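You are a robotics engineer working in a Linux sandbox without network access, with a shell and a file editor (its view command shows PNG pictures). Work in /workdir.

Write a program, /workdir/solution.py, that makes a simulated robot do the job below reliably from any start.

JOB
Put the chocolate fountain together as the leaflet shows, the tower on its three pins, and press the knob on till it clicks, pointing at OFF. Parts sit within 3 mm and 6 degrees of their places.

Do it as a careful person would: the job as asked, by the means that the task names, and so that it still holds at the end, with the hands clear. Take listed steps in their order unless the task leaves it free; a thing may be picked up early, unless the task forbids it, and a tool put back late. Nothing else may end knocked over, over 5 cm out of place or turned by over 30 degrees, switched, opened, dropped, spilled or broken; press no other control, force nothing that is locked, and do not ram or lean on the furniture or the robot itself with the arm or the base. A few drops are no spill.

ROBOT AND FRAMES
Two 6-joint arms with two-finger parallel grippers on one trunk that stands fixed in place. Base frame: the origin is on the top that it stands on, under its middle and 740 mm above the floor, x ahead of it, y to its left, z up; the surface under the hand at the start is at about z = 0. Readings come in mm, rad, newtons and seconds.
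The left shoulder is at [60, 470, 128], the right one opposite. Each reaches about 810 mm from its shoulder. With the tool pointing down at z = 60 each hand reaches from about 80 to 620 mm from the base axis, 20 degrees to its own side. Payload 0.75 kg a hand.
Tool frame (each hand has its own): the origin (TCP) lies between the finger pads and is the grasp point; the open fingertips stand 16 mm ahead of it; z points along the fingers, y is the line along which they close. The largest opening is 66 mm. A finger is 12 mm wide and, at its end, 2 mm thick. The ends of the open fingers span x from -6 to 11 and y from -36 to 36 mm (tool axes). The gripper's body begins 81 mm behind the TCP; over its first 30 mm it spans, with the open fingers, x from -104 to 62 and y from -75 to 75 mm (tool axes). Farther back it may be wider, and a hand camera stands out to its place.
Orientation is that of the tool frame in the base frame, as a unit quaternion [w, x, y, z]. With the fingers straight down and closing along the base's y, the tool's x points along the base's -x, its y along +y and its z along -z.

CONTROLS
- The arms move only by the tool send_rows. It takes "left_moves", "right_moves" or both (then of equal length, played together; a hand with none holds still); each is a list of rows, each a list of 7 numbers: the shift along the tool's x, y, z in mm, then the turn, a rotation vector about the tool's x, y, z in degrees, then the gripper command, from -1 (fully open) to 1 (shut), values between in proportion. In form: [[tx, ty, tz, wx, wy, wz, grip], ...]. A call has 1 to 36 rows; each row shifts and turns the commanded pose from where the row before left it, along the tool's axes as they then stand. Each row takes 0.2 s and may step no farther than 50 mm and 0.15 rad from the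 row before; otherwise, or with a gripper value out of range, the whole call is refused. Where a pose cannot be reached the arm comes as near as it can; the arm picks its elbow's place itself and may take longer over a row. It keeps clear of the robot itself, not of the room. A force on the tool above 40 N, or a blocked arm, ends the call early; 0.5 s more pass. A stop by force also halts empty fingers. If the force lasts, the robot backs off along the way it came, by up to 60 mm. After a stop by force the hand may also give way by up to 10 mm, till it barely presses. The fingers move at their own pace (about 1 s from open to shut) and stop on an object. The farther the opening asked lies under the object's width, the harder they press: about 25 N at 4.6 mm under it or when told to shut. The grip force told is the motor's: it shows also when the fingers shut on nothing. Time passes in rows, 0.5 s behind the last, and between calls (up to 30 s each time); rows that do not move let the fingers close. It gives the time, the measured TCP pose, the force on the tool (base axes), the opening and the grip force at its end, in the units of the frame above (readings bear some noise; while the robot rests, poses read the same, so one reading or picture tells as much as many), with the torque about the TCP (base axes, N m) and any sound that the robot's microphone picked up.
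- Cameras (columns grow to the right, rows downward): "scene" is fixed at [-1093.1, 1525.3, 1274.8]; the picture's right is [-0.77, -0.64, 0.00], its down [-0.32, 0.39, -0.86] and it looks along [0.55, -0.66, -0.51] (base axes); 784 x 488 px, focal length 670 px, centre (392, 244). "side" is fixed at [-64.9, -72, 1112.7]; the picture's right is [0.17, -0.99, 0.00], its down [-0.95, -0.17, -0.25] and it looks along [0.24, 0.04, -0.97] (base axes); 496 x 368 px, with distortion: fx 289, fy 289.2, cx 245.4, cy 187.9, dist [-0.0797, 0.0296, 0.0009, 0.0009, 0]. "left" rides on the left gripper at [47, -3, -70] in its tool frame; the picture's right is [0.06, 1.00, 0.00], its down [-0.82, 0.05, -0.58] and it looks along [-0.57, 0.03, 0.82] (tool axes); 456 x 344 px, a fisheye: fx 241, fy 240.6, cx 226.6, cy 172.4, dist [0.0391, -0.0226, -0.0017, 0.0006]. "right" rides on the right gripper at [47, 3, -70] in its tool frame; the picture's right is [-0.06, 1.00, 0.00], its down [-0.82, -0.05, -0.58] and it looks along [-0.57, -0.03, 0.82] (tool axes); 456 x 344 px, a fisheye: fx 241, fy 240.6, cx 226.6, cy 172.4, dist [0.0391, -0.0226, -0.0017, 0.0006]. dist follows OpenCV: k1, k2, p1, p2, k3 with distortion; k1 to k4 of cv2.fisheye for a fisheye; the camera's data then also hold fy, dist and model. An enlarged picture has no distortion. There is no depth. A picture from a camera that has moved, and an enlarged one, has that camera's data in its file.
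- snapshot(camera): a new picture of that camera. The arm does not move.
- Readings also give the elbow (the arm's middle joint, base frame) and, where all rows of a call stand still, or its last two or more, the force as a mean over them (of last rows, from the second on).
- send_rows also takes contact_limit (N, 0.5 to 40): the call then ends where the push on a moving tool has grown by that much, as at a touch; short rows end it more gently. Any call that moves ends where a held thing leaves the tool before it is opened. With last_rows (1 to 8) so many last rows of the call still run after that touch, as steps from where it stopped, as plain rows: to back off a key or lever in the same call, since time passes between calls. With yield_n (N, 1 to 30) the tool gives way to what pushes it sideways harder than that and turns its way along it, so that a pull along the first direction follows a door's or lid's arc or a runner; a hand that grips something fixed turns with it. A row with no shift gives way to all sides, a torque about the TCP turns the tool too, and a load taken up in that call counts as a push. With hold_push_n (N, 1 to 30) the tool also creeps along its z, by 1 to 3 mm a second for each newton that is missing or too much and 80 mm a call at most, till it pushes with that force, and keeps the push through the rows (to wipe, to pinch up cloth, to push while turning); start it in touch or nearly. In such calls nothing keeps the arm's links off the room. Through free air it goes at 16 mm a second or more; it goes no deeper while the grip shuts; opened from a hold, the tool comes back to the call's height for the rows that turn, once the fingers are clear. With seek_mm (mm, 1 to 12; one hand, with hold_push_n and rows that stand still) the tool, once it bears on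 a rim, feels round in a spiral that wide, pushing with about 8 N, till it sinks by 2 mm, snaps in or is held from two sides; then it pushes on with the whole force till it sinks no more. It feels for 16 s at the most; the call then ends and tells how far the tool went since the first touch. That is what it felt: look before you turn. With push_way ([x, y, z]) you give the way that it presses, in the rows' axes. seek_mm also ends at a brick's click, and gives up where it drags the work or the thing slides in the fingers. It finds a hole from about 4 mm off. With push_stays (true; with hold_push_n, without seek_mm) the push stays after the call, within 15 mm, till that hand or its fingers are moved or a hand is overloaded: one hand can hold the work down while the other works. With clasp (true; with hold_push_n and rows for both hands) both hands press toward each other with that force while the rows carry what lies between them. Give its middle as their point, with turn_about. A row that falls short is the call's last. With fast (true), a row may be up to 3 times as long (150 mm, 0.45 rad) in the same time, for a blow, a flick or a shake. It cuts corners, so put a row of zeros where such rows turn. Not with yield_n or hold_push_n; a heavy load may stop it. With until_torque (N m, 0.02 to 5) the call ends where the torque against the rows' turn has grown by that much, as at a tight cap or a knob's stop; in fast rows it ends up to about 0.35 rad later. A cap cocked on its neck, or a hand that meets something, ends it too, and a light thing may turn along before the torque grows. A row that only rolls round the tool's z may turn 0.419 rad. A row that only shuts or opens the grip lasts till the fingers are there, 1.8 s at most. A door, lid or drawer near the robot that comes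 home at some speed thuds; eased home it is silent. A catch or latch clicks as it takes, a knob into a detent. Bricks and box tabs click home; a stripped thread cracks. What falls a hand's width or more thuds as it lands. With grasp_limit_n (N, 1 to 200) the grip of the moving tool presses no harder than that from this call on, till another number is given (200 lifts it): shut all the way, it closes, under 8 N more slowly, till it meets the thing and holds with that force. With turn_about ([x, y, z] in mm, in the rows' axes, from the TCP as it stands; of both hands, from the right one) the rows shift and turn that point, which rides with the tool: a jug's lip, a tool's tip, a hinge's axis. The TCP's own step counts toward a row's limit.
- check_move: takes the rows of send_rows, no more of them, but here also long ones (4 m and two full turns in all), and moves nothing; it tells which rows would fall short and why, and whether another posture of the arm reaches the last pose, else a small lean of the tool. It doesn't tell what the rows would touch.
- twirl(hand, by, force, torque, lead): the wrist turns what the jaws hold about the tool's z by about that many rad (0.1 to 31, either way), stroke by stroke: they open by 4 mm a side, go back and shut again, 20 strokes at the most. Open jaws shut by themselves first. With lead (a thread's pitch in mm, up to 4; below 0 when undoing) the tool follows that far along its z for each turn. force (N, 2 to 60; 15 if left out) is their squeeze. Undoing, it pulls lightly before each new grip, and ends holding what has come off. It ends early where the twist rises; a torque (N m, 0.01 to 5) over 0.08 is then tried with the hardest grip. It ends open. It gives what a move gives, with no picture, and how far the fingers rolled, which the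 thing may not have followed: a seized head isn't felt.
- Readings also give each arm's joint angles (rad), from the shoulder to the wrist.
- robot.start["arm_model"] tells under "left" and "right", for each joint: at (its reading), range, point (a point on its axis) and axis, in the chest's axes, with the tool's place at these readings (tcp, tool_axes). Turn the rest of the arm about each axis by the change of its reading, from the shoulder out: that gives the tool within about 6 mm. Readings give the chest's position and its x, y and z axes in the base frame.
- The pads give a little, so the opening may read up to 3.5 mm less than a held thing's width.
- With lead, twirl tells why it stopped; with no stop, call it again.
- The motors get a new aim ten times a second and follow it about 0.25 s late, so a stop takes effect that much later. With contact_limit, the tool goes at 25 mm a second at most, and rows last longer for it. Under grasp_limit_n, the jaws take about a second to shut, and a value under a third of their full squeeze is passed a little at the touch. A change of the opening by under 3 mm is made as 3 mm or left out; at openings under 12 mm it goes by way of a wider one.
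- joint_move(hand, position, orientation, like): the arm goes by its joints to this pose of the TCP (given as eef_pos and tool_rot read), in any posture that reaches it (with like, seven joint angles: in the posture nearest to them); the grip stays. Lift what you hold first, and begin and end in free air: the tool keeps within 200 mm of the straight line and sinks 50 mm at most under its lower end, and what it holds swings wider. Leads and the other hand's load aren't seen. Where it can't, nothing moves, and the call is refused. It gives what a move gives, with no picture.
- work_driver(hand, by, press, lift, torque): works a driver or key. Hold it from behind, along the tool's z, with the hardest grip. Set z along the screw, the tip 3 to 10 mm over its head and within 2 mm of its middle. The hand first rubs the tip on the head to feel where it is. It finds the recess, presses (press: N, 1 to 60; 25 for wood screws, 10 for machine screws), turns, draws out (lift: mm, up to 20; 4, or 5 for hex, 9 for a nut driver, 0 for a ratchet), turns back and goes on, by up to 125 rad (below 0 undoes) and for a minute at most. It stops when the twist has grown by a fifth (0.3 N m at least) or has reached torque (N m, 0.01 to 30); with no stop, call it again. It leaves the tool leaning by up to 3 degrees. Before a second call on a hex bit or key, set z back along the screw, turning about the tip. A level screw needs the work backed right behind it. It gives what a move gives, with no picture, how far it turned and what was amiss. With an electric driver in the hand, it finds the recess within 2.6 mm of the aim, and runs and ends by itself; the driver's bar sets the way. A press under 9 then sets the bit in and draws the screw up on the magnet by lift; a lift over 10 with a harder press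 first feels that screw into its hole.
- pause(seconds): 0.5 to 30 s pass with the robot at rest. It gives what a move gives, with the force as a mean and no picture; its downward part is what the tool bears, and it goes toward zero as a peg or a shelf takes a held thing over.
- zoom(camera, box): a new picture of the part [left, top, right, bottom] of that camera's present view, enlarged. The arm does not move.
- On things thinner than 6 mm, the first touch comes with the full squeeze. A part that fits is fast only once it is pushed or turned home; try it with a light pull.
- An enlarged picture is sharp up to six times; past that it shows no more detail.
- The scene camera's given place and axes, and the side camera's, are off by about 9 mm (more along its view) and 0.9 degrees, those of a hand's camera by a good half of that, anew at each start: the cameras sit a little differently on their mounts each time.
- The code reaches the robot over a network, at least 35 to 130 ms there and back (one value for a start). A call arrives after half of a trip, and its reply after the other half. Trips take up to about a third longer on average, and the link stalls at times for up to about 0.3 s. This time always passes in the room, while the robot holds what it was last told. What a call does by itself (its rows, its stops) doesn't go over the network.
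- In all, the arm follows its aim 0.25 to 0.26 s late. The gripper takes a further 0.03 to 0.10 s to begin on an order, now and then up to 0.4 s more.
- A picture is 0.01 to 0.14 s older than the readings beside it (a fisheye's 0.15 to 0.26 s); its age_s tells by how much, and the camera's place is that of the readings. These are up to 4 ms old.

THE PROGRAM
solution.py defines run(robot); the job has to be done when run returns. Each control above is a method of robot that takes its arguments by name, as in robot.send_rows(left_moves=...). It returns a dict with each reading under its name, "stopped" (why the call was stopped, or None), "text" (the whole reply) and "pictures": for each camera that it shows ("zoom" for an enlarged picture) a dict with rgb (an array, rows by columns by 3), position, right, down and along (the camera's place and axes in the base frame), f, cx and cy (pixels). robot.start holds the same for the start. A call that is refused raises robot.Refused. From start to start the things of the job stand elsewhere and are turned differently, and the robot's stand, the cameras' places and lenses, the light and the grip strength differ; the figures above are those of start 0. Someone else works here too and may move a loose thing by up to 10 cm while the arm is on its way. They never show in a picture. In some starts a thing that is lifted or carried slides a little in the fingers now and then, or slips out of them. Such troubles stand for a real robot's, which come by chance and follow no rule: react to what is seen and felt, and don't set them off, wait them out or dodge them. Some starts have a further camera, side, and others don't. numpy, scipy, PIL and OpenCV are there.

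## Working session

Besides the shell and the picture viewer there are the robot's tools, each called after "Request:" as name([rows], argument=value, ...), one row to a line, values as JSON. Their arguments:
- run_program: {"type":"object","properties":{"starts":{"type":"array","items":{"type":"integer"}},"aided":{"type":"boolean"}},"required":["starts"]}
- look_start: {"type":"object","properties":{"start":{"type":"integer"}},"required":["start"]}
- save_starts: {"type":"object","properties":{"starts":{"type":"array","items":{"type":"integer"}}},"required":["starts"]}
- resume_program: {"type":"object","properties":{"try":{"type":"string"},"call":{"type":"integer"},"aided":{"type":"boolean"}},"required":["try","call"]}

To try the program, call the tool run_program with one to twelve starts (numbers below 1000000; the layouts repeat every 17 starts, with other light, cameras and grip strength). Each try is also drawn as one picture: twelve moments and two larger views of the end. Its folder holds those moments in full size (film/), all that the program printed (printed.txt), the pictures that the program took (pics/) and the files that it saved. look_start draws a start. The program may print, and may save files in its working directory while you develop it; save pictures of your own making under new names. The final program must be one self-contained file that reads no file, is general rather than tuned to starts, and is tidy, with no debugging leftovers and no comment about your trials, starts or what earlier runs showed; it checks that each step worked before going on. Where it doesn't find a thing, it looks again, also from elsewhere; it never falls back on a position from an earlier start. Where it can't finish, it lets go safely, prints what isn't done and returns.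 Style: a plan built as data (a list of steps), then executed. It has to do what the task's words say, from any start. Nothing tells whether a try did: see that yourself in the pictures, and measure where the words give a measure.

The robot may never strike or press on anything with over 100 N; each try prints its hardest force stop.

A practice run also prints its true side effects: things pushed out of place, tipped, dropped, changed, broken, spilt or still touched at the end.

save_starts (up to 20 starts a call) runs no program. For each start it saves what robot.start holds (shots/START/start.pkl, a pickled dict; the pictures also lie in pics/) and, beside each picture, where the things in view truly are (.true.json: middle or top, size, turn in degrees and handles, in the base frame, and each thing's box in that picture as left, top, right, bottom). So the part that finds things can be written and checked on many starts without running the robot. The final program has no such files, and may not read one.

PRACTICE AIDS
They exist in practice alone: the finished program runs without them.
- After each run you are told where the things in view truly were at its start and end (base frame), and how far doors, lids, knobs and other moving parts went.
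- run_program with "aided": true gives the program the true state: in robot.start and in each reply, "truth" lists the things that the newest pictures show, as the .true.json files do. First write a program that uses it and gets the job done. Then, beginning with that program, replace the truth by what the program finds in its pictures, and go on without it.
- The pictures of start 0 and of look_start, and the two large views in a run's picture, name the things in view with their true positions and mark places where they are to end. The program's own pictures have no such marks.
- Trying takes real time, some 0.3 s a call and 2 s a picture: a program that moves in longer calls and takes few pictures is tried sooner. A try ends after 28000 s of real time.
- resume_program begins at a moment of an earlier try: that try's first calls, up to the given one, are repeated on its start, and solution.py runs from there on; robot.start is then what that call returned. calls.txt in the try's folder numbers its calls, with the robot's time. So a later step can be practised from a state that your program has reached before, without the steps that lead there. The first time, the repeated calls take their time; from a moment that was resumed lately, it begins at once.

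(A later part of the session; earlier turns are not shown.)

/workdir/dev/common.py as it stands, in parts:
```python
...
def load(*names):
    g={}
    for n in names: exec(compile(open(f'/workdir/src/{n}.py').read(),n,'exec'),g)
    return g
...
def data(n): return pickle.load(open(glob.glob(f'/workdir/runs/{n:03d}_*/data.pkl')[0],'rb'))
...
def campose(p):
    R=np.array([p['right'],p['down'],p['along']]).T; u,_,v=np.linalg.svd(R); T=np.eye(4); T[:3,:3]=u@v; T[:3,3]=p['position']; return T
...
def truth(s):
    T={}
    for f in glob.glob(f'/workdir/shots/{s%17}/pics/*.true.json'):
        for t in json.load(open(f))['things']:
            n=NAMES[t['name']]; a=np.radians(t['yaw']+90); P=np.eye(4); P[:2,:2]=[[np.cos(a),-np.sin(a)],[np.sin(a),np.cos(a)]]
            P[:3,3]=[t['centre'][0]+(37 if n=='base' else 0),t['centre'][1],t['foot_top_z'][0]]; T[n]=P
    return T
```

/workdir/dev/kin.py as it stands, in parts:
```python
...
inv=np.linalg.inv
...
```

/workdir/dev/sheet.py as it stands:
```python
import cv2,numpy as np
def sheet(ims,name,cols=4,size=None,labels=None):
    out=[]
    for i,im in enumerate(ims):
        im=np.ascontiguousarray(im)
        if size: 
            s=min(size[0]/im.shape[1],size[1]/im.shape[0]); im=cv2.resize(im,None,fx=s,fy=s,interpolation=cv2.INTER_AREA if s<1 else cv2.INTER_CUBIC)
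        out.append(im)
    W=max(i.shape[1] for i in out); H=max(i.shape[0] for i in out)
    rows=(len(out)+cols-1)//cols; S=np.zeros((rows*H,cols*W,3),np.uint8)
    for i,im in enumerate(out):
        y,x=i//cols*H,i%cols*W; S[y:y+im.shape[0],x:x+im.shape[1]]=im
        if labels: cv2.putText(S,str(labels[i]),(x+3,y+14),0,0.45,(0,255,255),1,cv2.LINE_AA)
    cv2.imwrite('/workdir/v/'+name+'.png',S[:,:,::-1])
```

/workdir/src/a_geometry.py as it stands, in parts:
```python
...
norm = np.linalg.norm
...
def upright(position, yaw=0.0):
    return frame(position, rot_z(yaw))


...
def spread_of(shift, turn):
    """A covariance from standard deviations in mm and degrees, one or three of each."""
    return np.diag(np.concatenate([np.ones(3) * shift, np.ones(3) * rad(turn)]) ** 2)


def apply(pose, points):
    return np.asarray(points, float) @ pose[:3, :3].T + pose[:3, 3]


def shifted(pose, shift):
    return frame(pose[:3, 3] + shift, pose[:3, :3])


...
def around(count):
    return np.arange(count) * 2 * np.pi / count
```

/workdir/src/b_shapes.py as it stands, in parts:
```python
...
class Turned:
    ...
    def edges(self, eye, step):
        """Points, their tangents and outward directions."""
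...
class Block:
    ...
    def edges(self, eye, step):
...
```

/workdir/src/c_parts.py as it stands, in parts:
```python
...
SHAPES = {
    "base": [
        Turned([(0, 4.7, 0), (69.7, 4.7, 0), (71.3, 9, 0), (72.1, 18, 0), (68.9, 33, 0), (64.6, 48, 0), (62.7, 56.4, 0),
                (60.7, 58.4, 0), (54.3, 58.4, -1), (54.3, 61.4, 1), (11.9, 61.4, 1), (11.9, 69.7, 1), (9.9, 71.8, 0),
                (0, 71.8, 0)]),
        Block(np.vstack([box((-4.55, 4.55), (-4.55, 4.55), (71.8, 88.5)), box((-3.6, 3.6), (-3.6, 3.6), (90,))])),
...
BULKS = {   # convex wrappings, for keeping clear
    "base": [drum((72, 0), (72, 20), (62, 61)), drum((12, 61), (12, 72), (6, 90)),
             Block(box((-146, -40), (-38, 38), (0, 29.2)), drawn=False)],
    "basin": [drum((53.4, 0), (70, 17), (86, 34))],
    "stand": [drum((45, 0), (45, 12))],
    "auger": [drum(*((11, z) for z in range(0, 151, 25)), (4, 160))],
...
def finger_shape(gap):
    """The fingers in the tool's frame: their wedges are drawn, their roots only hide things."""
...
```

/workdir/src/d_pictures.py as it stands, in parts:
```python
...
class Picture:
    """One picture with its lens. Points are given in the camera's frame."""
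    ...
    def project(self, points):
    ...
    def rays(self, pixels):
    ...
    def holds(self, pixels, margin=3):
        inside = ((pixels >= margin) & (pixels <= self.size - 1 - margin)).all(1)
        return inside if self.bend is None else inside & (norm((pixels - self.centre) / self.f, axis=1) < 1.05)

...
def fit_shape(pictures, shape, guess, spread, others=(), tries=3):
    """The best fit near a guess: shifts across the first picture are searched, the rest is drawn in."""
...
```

View /workdir/v/a.png

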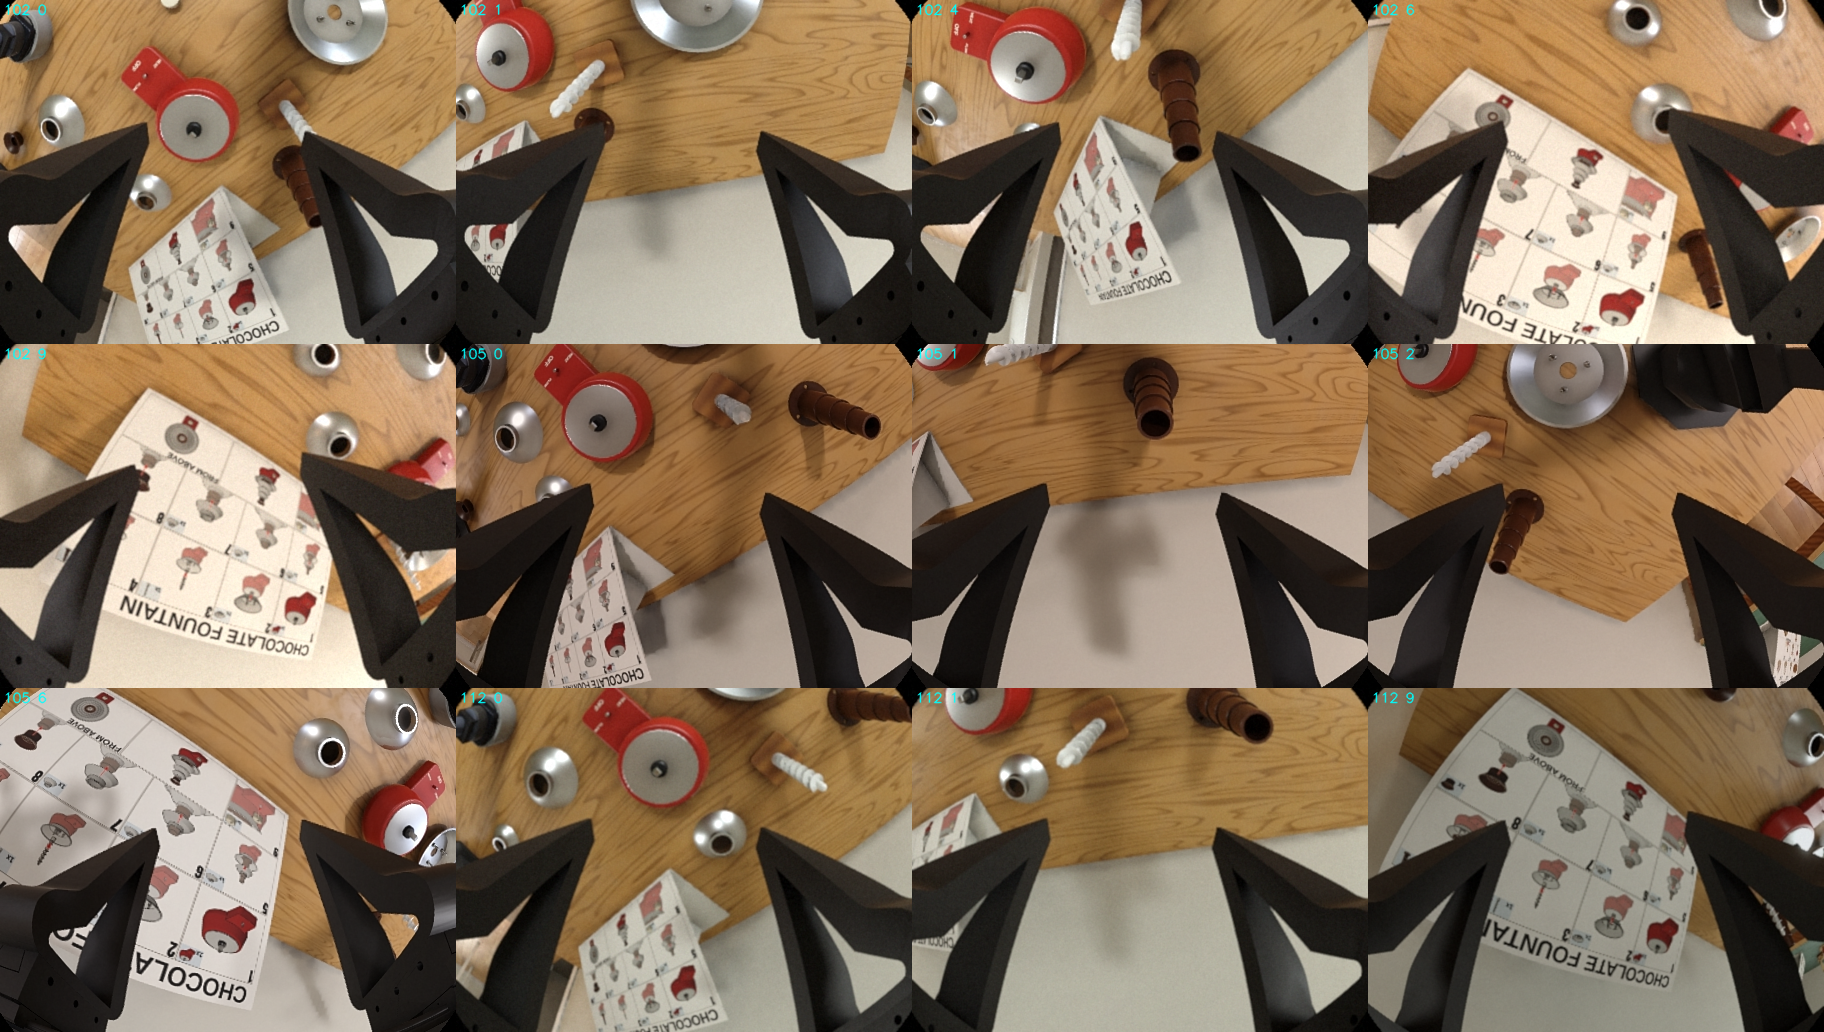

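```bash
cd /workdir && cat > src/i_spotting.py <<'E'
# ----------------------------------------------------------------------------------------------
# Spotting things on the table by their colours and silhouettes
# ----------------------------------------------------------------------------------------------

COLOUR_OF = {"base": "red", "basin": "pale", "auger": "pale", "tower": "brown", "large tier": "pale",
             "middle tier": "pale", "small tier": "pale", "crown": "brown", "knob": "pale"}
STAND_HEIGHT = 12.0

Find = namedtuple("Find", "score name pose")


def colour_masks(rgb):
    """Colours are judged against the table's wood, which takes out the light and the camera's cast."""
    logs = np.log(cv2.GaussianBlur(rgb.astype(np.float32), (0, 0), 1.0) + 8)
    red, yellow, light = logs[..., 0] - logs[..., 1], logs[..., 1] - logs[..., 2], logs[..., 0]
    woody = (red > 0.12) & (red < 0.6) & (yellow > 0.4) & (light > 4)
    wood = [np.median(a[woody]) for a in (red, yellow, light)] if woody.sum() > 500 else [0.33, 0.7, 5.0]
    red, yellow, light = red / wood[0], yellow / wood[1], light - wood[2]
    masks = {"pale": (yellow < 0.45) & (red < 0.62) & (light > -0.9),
             "red": (red > 2.6) & (light > -0.55),
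             "brown": (red > 0.9) & (light < -0.55) & (yellow < 0.95 * red)}
    masks["wood"] = (yellow > 0.5) & (light > -1.1) & ~masks["red"] & ~masks["brown"]
    return masks


def grown(mask, pixels):
    return cv2.dilate(mask.astype(np.uint8), cv2.getStructuringElement(cv2.MORPH_ELLIPSE, (2 * pixels + 1,) * 2)) > 0


def silhouette(picture, blocks, pose):
    """The pixels that some blocks cover, and how many they would cover in an endless picture."""
    mask, area = np.zeros(picture.rgb.shape[:2], np.uint8), 0.0
    for block in blocks:
        corners = apply(pose, block.corners)
        if (corners[:, 2] > 1).any():
            halfway = (corners[:, None] + corners[None, ::max(1, len(corners) // 8)]).reshape(-1, 3) / 2
            hull = cv2.convexHull(picture.project(np.vstack([corners, halfway])).clip(-3000, 3000).round().astype(np.int32))
            cv2.fillConvexPoly(mask, hull, 1)
            area = max(area, cv2.contourArea(hull))
    return mask > 0, max(area, mask.sum(), 1)


def blobs(mask):
    """The larger patches of a mask, each filled out to its convex hull."""
    mask = cv2.morphologyEx(mask.astype(np.uint8), cv2.MORPH_OPEN, np.ones((2, 2), np.uint8))
    mask = cv2.morphologyEx(mask, cv2.MORPH_CLOSE, np.ones((4, 4), np.uint8))
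    for contour in cv2.findContours(mask, cv2.RETR_EXTERNAL, cv2.CHAIN_APPROX_SIMPLE)[0]:
        hull = cv2.convexHull(contour)
        if cv2.contourArea(hull) > 50:
            yield cv2.fillConvexPoly(np.zeros_like(mask), hull, 1) > 0


def on_level(picture, camera, mask, height):
    """Where the ray through a mask's middle comes down to a height."""
    moments = cv2.moments(mask.astype(np.uint8))
    ray = camera[:3, :3] @ picture.rays([moments["m10"] / moments["m00"], moments["m01"] / moments["m00"]])[0]
    return camera[:3, 3] + ray * (height - camera[2, 3]) / min(ray[2], -0.05)


def cover(picture, camera, clear, blob, name, yaw):
    """Stands a part on the table so that it covers a blob; tells how well it does, and its pose."""
    foot = STAND_HEIGHT if name == "auger" else 0.0
    height = foot + BULKS[name][-1].middle[2]
    aim = on_level(picture, camera, blob, height)
    pose = upright([*aim[:2], foot], yaw)
    for _ in range(3):
        mask, area = silhouette(picture, BULKS[name], inv(camera) @ pose)
        mask &= clear
        if not 0.4 < mask.sum() / blob.sum() < 2.5:
            return 0.0, pose, mask
        pose = shifted(pose, aim - on_level(picture, camera, mask, height))
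    return (mask & blob).sum() / (mask | blob).sum() * min(1, mask.sum() / area / 0.8), pose, mask


def spot_parts(picture, camera, clear, names):
    """All that a picture shows of the named parts standing on the table, by silhouette and then by edges."""
    masks = colour_masks(picture.rgb)
    for colour in {COLOUR_OF[name] for name in names}:
        for blob in blobs(masks[colour] & clear):
            rim = grown(blob, 8) & ~grown(blob, 3) & clear
            if not rim.any() or masks["wood"][rim].mean() < 0.4:
                continue
            for name in (name for name in names if COLOUR_OF[name] == colour):
                overlap, pose, mask = max((cover(picture, camera, clear, blob & clear, name, yaw)
                                           for yaw in around(12 if name == "base" else 1)), key=lambda option: option[0])
                if overlap > 0.5:
                    shape = SHAPES[name] if name == "base" else SHAPES[name][:1]
                    fit = fit_shape([picture], shape, inv(camera) @ pose, spread_of([7, 7, 5], [2.5, 2.5, 10]), tries=2)
                    yield Find(overlap * np.sqrt(fit.match), name, shifted(pose, (camera @ fit.pose - pose)[:3, 3] * [1, 1, 0]))


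def footprint(name):
    return norm(BULKS[name][0].corners[:, :2], axis=1).max()


def best_finds(finds, taken):
    """One find for each part, the likeliest first, and none where another thing stands."""
    chosen = {}
    for find in sorted(finds, key=lambda find: (find.name != "base", -find.score)):
        apart = all(norm((find.pose - pose)[:2, 3]) > 0.85 * (footprint(find.name) + footprint(other))
                    for other, pose in {**taken, **chosen}.items())
        if find.score > 0.45 and find.name not in chosen and apart:
            chosen[find.name] = find.pose
    return chosen
E
cat > dev/t13.py <<'E'
from common import *
G=load('a_geometry','b_shapes','c_parts','d_pictures','e_arm','i_spotting'); globals().update(G)
import kin
NM={'large tier':'large','middle tier':'middle','small tier':'small'}
for s in map(int,sys.argv[1:]):
    D=pickle.load(open(f'/workdir/runs/013_start{s}/data.pkl','rb')); T=truth(s); finds=[]; t=time.time()
    for i,p in enumerate(D['pics']):
        pic=Picture(p); C=campose(p); h=p['side']
        mount=inv(campose(D['start']['pictures'][h]))@kin.pose(D['start'],h)
        clear=~grown(silhouette(pic,finger_shape(65.9),mount)[0],8)
        yy,xx=np.mgrid[:344,:456]; clear&=pic.holds(np.column_stack([xx.ravel(),yy.ravel()]),0).reshape(344,456)
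        for f in spot_parts(pic,C,clear,list(COLOUR_OF)):
            finds.append(f); e=norm((f.pose-T[NM.get(f.name,f.name)])[:2,3])
            if f.score>0.4 and e>60: print('  false',i,f.name,round(f.score,2),f.pose[:2,3],round(e))
    B=best_finds(finds,{})
    print(s,round(time.time()-t,1),' '.join(f"{n}:{max([f.score for f in finds if f.name==n]):.2f}/{norm((B[n]-T[NM.get(n,n)])[:2,3]):.0f}" if n in B else n+':MISSING' for n in COLOUR_OF))
E
python dev/t13.py 102 103 105 106 110 112 116 117
```

```text
  false 0 small tier 0.61 [ 419.3  -111.38] 150
  false 0 knob 0.46 [482.91 219.84] 295
  false 0 large tier 0.73 [380.24  73.05] 288
  false 0 middle tier 0.41 [375.31  85.42] 192
  false 0 middle tier 0.64 [ 177.33 -123.13] 228
  false 0 middle tier 0.5 [ 17.68 -13.2 ] 398
  false 0 small tier 0.43 [24.81 -5.26] 375
  false 1 large tier 0.51 [ 423.34 -120.45] 264
  false 1 small tier 0.45 [ 433.2  -100.96] 167
  false 1 large tier 0.69 [374.73  45.78] 267
  false 1 middle tier 0.41 [367.73  54.33] 163
  false 1 large tier 0.4 [413.11 380.62] 554
  false 2 large tier 0.53 [583.7  -21.87] 434
  false 2 middle tier 0.57 [572.44 -13.9 ] 190
  false 2 small tier 0.46 [563.22  -6.64] 325
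  false 2 large tier 0.66 [410.09  59.05] 304
  false 2 middle tier 0.43 [405.87  67.65] 172
  false 3 middle tier 0.51 [ 182.73 -114.06] 222
  false 3 large tier 0.59 [-16.24 -44.51] 188
  false 3 middle tier 0.48 [ -1.62 -41.66] 411
  false 3 large tier 0.57 [399.16  55.62] 293
  false 3 middle tier 0.5 [395.23  66.09] 170
  false 3 basin 0.5 [579.44 -19.07] 464
  false 3 auger 0.5 [318.72 322.93] 160
  false 3 crown 0.42 [428.73 216.54] 579
  false 4 basin 0.42 [ 200.75 -110.21] 535
  false 4 large tier 0.64 [358.05  55.58] 260
  false 5 basin 0.65 [335.29 468.32] 82
  false 5 auger 0.58 [425.88 291.98] 70
  false 5 large tier 0.62 [353.26 189.64] 359
  false 5 middle tier 0.42 [342.62 185.91] 297
  false 5 small tier 0.48 [397.16 -78.37] 167
  false 5 middle tier 0.49 [ 145.55 -109.42] 260
  false 6 small tier 0.46 [ 402.55 -102.66] 148
  false 6 middle tier 0.48 [ 148.37 -105.9 ] 257
  false 7 basin 0.57 [347.3  561.49] 167
  false 7 auger 0.54 [425.9  336.93] 114
  false 7 large tier 0.56 [345.57 278.28] 433
  false 7 middle tier 0.48 [349.94 291.68] 399
  false 7 large tier 0.49 [407.66 -63.1 ] 253
  false 7 small tier 0.45 [397.85 -60.4 ] 183
  false 7 middle tier 0.47 [139.75 -88.05] 266
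  false 7 tower 0.66 [545.56 256.91] 92
  false 8 large tier 0.52 [-68.93  43.61] 276
  false 8 middle tier 0.55 [ 147.04 -103.54] 258
  false 8 large tier 0.44 [390.43 -86.19] 233
  false 8 small tier 0.47 [386.92 -73.46] 167
  false 9 large tier 0.46 [402.39 -93.08] 244
  false 9 small tier 0.46 [395.13 -94.52] 151
  false 9 auger 0.4 [ 357.95 -238.53] 472
102 6.2 base:0.74/13 basin:0.85/9 auger:0.72/9 tower:0.81/7 large tier:0.81/18 middle tier:0.82/21 small tier:0.67/3 crown:0.74/23 knob:0.70/9
  false 0 middle tier 0.46 [  60.1  -216.22] 323
  false 0 middle tier 0.49 [157.09 -55.99] 171
  false 0 auger 0.45 [357.37 343.77] 78
  false 1 small tier 0.49 [325.46 -53.37] 262
  false 1 large tier 0.45 [302.72  83.59] 176
  false 1 middle tier 0.46 [316.13  82.58] 118
  false 1 tower 0.42 [408.86 288.9 ] 129
  false 2 knob 0.41 [415.18 244.73] 359
  false 2 basin 0.49 [514.41  20.16] 475
  false 2 large tier 0.41 [532.58  19.84] 363
  false 2 large tier 0.66 [320.02  94.24] 196
  false 3 middle tier 0.47 [  48.7  -253.86] 354
  false 3 small tier 0.65 [  44.92 -248.27] 86
  false 3 large tier 0.48 [-43.96 -47.9 ] 218
  false 3 middle tier 0.48 [-71.6 -51.1] 399
  false 3 middle tier 0.46 [140.81 -87.43] 193
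  false 3 basin 0.49 [518.91   4.97] 491
  false 4 large tier 0.52 [321.48 -75.72] 152
  false 4 small tier 0.48 [316.96 -63.12] 249
  false 4 basin 0.44 [155.52 -21.74] 492
  false 4 middle tier 0.5 [169.32 -52.54] 159
  false 4 large tier 0.51 [282.46  92.32] 169
  false 5 large tier 0.62 [300.92 217.29] 284
  false 5 middle tier 0.48 [291.56 209.61] 247
  false 5 small tier 0.58 [322.3  -22.48] 275
  false 5 middle tier 0.61 [170.85 -38.32] 156
  false 6 small tier 0.55 [322.07 -39.14] 266
  false 6 basin 0.45 [176.32 -56.94] 520
  false 7 large tier 0.54 [293.21 234.66] 297
  false 7 middle tier 0.52 [282.14 228.89] 268
  false 7 small tier 0.43 [279.17 242.02] 459
  false 7 small tier 0.57 [313.5  -40.83] 258
  false 7 middle tier 0.61 [167.48 -63.05] 162
  false 7 knob 0.42 [ 100.09 -185.94] 350
  false 8 middle tier 0.49 [-10.95  -5.68] 339
  false 8 small tier 0.45 [-28.99  -2.63] 216
  false 8 middle tier 0.48 [169.22 -44.16] 158
  false 8 small tier 0.52 [170.21 -37.07] 160
  false 8 small tier 0.57 [312.72 -22.26] 267
  false 8 crown 0.45 [-721.48  736.25] 1434
  false 9 small tier 0.57 [325.4  -47.71] 264
  false 9 basin 0.4 [ 174.81 -106.98] 569
  false 9 middle tier 0.47 [186.43 -68.75] 145
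103 5.5 base:0.83/18 basin:0.89/18 auger:0.58/12 tower:0.77/21 large tier:0.81/22 middle tier:0.75/27 small tier:0.65/86 crown:0.76/10 knob:0.67/37
  false 0 middle tier 0.49 [137.45 -65.02] 156
  false 1 basin 0.44 [ 474.81 -101.77] 502
  false 1 large tier 0.4 [ 473.4  -125.38] 336
  false 2 large tier 0.57 [278.82  52.19] 173
  false 2 middle tier 0.5 [273.37  62.18] 167
  false 3 large tier 0.5 [-22.72 -22.06] 170
  false 3 middle tier 0.48 [-39.59 -38.76] 335
  false 3 middle tier 0.48 [127.54 -70.24] 165
  false 4 middle tier 0.59 [148.12 -48.52] 151
  false 4 large tier 0.64 [221.74  60.56] 141
  false 5 middle tier 0.64 [164.95 -73.49] 128
  false 5 small tier 0.53 [ 303.95 -115.2 ] 311
  false 5 middle tier 0.45 [  25.04 -144.53] 267
  false 7 basin 0.63 [198.03 235.73] 77
  false 7 small tier 0.58 [ 291.32 -138.43] 297
  false 7 middle tier 0.57 [ 159.12 -103.04] 130
  false 7 small tier 0.53 [158.87 -98.35] 171
  false 8 auger 0.45 [-465.87  631.89] 906
  false 8 knob 0.47 [372.2  254.75] 328
  false 8 middle tier 0.66 [160.01 -73.28] 133
  false 8 small tier 0.4 [157.57 -73.43] 178
  false 8 small tier 0.53 [ 298.27 -112.53] 306
  false 8 knob 0.58 [433.21 -79.47] 484
  false 8 crown 0.45 [227.47 185.55] 528
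  false 9 basin 0.4 [ 270.95 -132.92] 452
105 4.1 base:0.77/5 basin:0.85/1 auger:0.79/9 tower:0.81/13 large tier:0.84/7 middle tier:0.66/16 small tier:0.70/6 crown:0.61/22 knob:0.79/7
  false 0 small tier 0.52 [480.52  -8.1 ] 242
  false 0 large tier 0.69 [452.56 141.48] 254
  false 0 middle tier 0.45 [44.92  3.34] 411
  false 0 small tier 0.44 [41.61 14.59] 374
  false 1 small tier 0.6 [475.23  15.7 ] 259
  false 1 middle tier 0.64 [339.32 -22.43] 117
  false 1 small tier 0.41 [348.72 -16.36] 191
  false 2 small tier 0.52 [474.64  33.12] 274
  false 2 middle tier 0.49 [333.94  -9.99] 122
  false 3 large tier 0.52 [14.96 -2.02] 297
  false 3 middle tier 0.51 [27.22  3.05] 429
  false 3 large tier 0.45 [491.99  -5.29] 196
  false 3 small tier 0.62 [479.74 -10.73] 239
  false 3 large tier 0.67 [465.02 121.81] 246
  false 4 small tier 0.6 [469.79  -1.22] 242
  false 4 middle tier 0.54 [322.84 -53.19] 139
  false 4 large tier 0.68 [423.95 125.7 ] 225
  false 5 large tier 0.6 [454.63 220.01] 322
  false 5 middle tier 0.45 [440.66 218.92] 232
  false 5 middle tier 0.49 [320.56 -62.72] 144
  false 6 small tier 0.55 [459.7  -15.33] 224
  false 6 middle tier 0.51 [305.23 -69.79] 161
  false 7 large tier 0.52 [439.64 229.92] 324
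  false 7 middle tier 0.52 [424.9  230.54] 246
  false 7 large tier 0.42 [453.99 -19.69] 156
  false 7 small tier 0.54 [461.46 -24.37] 218
  false 7 middle tier 0.54 [311.34 -77.67] 158
  false 8 middle tier 0.46 [20.32 -1.41] 436
  false 8 small tier 0.44 [-0.53  3.93] 403
  false 8 middle tier 0.5 [327.66 -54.68] 135
  false 8 small tier 0.43 [473.28  -6.65] 239
  false 9 middle tier 0.44 [ 339.87 -221.66] 239
106 5.0 base:0.75/14 basin:0.79/28 auger:0.64/21 tower:0.73/39 large tier:0.78/11 middle tier:0.73/17 small tier:0.69/15 crown:0.81/12 knob:0.82/24
  false 1 auger 0.45 [366.51 277.54] 132
  false 3 middle tier 0.41 [ 189.99 -172.41] 209
  false 3 small tier 0.44 [ 184.03 -167.16] 175
  false 5 large tier 0.68 [376.79  66.13] 260
  false 5 middle tier 0.5 [ 243.09 -131.84] 172
  false 5 knob 0.58 [ 140.03 -286.19] 432
  false 6 small tier 0.43 [ 399.21 -193.85] 299
  false 6 middle tier 0.51 [ 246.38 -139.13] 166
  false 7 basin 0.42 [819.95 875.04] 798
  false 7 auger 0.71 [485.52 265.62] 92
  false 7 large tier 0.56 [394.81 119.82] 316
  false 7 middle tier 0.5 [386.68 114.24] 326
  false 7 large tier 0.41 [ 417.89 -196.62] 176
  false 7 small tier 0.53 [ 406.83 -187.32] 308
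  false 8 large tier 0.65 [380.41  80.93] 275
  false 8 middle tier 0.5 [ 237.18 -125.98] 180
  false 8 knob 0.43 [ 103.54 -512.92] 658
  false 8 knob 0.59 [ 355.91 -164.73] 397
  false 9 small tier 0.41 [ 403.82 -191.32] 304
110 4.0 base:0.60/22 basin:0.76/19 auger:0.71/92 tower:0.73/20 large tier:0.78/15 middle tier:0.72/19 small tier:0.63/19 crown:0.66/17 knob:0.79/32
  false 0 large tier 0.41 [490.15 130.98] 352
  false 0 small tier 0.42 [495.73 135.96] 499
  false 0 middle tier 0.56 [191.52 -13.16] 319
  false 0 middle tier 0.5 [24.74  5.71] 469
  false 0 small tier 0.41 [30.09 15.32] 270
  false 1 large tier 0.41 [492.26 148.04] 362
  false 1 small tier 0.52 [484.52 139.13] 494
  false 1 large tier 0.54 [310.89 116.71] 196
  false 1 middle tier 0.56 [304.9  129.39] 173
  false 2 small tier 0.6 [492.88 150.54] 508
  false 2 large tier 0.5 [549.48 -13.58] 377
  false 2 large tier 0.64 [352.57 140.87] 242
  false 2 middle tier 0.42 [339.83 141.74] 139
  false 3 middle tier 0.41 [ 195.78 -199.83] 432
  false 3 large tier 0.54 [12.15  4.94] 163
  false 3 middle tier 0.51 [23.96 11.81] 468
  false 3 middle tier 0.57 [192.59  -2.78] 314
  false 3 small tier 0.42 [193.9   -2.92] 227
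  false 3 basin 0.51 [554.09 -18.08] 485
  false 3 large tier 0.68 [345.44 137.63] 235
  false 3 middle tier 0.44 [347.51 147.05] 132
  false 3 large tier 0.44 [500.61 147.33] 369
  false 3 small tier 0.44 [500.77 143.24] 508
  false 3 large tier 0.4 [261.04 348.38] 381
  false 4 middle tier 0.58 [186.89 -12.66] 323
  false 4 small tier 0.49 [479.26 132.74] 486
  false 4 large tier 0.62 [293.01 123.71] 189
  false 4 middle tier 0.42 [305.95 123.13] 172
  false 5 small tier 0.6 [485.75 134.12] 491
  false 5 middle tier 0.5 [173.6  -17.06] 337
  false 5 crown 0.43 [400.92 910.43] 1135
  false 7 large tier 0.46 [497.16 125.08] 356
  false 7 small tier 0.54 [484.8  128.04] 486
  false 8 large tier 0.51 [-4.33 -7.6 ] 178
  false 8 middle tier 0.58 [185.33 -27.52] 331
  false 8 small tier 0.47 [184.2  -26.64] 202
  false 9 basin 0.43 [185.91 -27.51] 395
112 5.2 base:0.81/15 basin:0.81/21 auger:0.62/11 tower:0.76/30 large tier:0.74/3 middle tier:0.76/9 small tier:0.67/44 crown:0.80/5 knob:0.88/19
  false 0 small tier 0.46 [472.7  -96.67] 292
  false 0 knob 0.5 [ 185.54 -162.93] 346
  false 0 large tier 0.67 [428.66 131.48] 304
  false 0 auger 0.42 [401.3  419.25] 261
  false 0 middle tier 0.42 [126.47  67.6 ] 375
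  false 1 large tier 0.44 [ 487.61 -109.03] 403
  false 1 small tier 0.45 [477.88 -94.98] 297
  false 1 large tier 0.65 [420.27 103.71] 292
  false 1 middle tier 0.4 [427.93 110.59] 199
  false 1 crown 0.41 [385.53 274.51] 494
  false 2 large tier 0.65 [446.93 111.16] 319
  false 2 middle tier 0.41 [446.96 123.44] 209
  false 3 middle tier 0.46 [ 196.01 -205.32] 300
  false 3 middle tier 0.43 [124.71  59.18] 374
  false 3 large tier 0.42 [627.51 -39.34] 511
  false 3 large tier 0.66 [438.83 105.24] 310
  false 3 middle tier 0.42 [428.97 103.74] 192
  false 4 large tier 0.45 [ 181.14 -214.86] 295
  false 4 middle tier 0.58 [ 191.09 -211.43] 307
  false 5 large tier 0.56 [445.67 219.32] 347
  false 5 middle tier 0.51 [433.53 215.73] 302
  false 5 small tier 0.57 [484.   -78.51] 308
  false 6 small tier 0.49 [475.37 -86.63] 297
  false 6 knob 0.57 [ 215.74 -165.22] 346
  false 7 large tier 0.43 [439.8  213.87] 339
  false 7 middle tier 0.46 [423.93 212.34] 300
  false 7 small tier 0.45 [430.25 204.73] 447
  false 7 middle tier 0.45 [143.01  56.42] 356
  false 7 small tier 0.57 [473.72 -96.9 ] 293
  false 7 crown 0.49 [171.51 834.94] 1089
  false 8 small tier 0.42 [-9.55  9.08] 271
  false 8 auger 0.42 [ 184.55 -191.91] 536
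  false 8 middle tier 0.51 [ -64.1  -684.07] 803
  false 8 small tier 0.43 [ -65.95 -671.89] 561
  false 8 knob 0.53 [443.77 -62.6 ] 323
  false 9 small tier 0.52 [474.9  -96.31] 294
116 5.0 base:0.75/10 basin:0.79/9 auger:0.70/9 tower:0.78/7 large tier:0.73/8 middle tier:0.71/12 small tier:0.70/31 crown:0.73/11 knob:0.85/6
  false 0 large tier 0.68 [401.54 122.76] 137
  false 0 large tier 0.44 [185.55 -49.83] 179
  false 0 small tier 0.47 [187.56 -48.16] 207
  false 0 crown 0.75 [ 101.93 -190.87] 62
  false 1 knob 0.7 [500.99 -80.6 ] 70
  false 1 large tier 0.71 [364.16 -76.26] 68
  false 1 middle tier 0.5 [371.17 -65.75] 169
  false 2 middle tier 0.49 [617.45 -21.51] 408
  false 2 small tier 0.65 [607.55 -13.18] 313
  false 2 large tier 0.64 [431.22  95.57] 126
  false 2 middle tier 0.42 [434.97 108.75] 256
  false 2 middle tier 0.42 [352.86 -25.42] 143
  false 3 middle tier 0.42 [  11.83 -353.26] 393
  false 3 large tier 0.53 [-74.16 -94.93] 443
  false 3 middle tier 0.44 [-82.89 -82.95] 301
  false 3 large tier 0.5 [186.73 -56.06] 180
  false 3 small tier 0.51 [181.19 -49.35] 211
  false 3 basin 0.45 [607.87 -10.42] 557
  false 3 large tier 0.43 [608.93 -46.73] 252
  false 3 large tier 0.65 [405.43 109.26] 126
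  false 3 middle tier 0.42 [398.74 116.31] 229
  false 3 crown 0.78 [ 101.14 -200.51] 71
  false 4 large tier 0.65 [348.61 -73.08] 66
  false 4 middle tier 0.51 [347.34 -64.95] 146
  false 4 large tier 0.67 [ 168.51 -104.09] 214
  false 4 middle tier 0.56 [ 175.43 -105.04] 97
  false 5 large tier 0.58 [453.19 219.51] 246
  false 5 middle tier 0.49 [440.71 216.15] 326
  false 5 middle tier 0.63 [370.46  -6.79] 161
  false 5 small tier 0.4 [372.39  -1.62] 183
  false 5 small tier 0.57 [220.59 -15.21] 209
  false 6 auger 0.43 [ 343.98 -216.65] 466
  false 7 large tier 0.5 [449.49 214.88] 240
  false 7 middle tier 0.52 [435.75 210.79] 319
  false 7 small tier 0.42 [439.05 206.57] 401
  false 7 middle tier 0.57 [370.86 -30.02] 162
  false 7 small tier 0.53 [218.51 -40.93] 190
  false 8 small tier 0.56 [227.81 -12.67] 207
  false 8 middle tier 0.53 [379.03   2.6 ] 170
  false 9 middle tier 0.62 [360.16 -35.01] 152
  false 9 basin 0.45 [ 245.83 -115.04] 575
117 5.7 base:0.75/34 basin:0.81/39 auger:0.54/11 tower:0.70/42 large tier:0.76/20 middle tier:0.70/41 small tier:0.66/15 crown:0.78/71 knob:0.73/9
```

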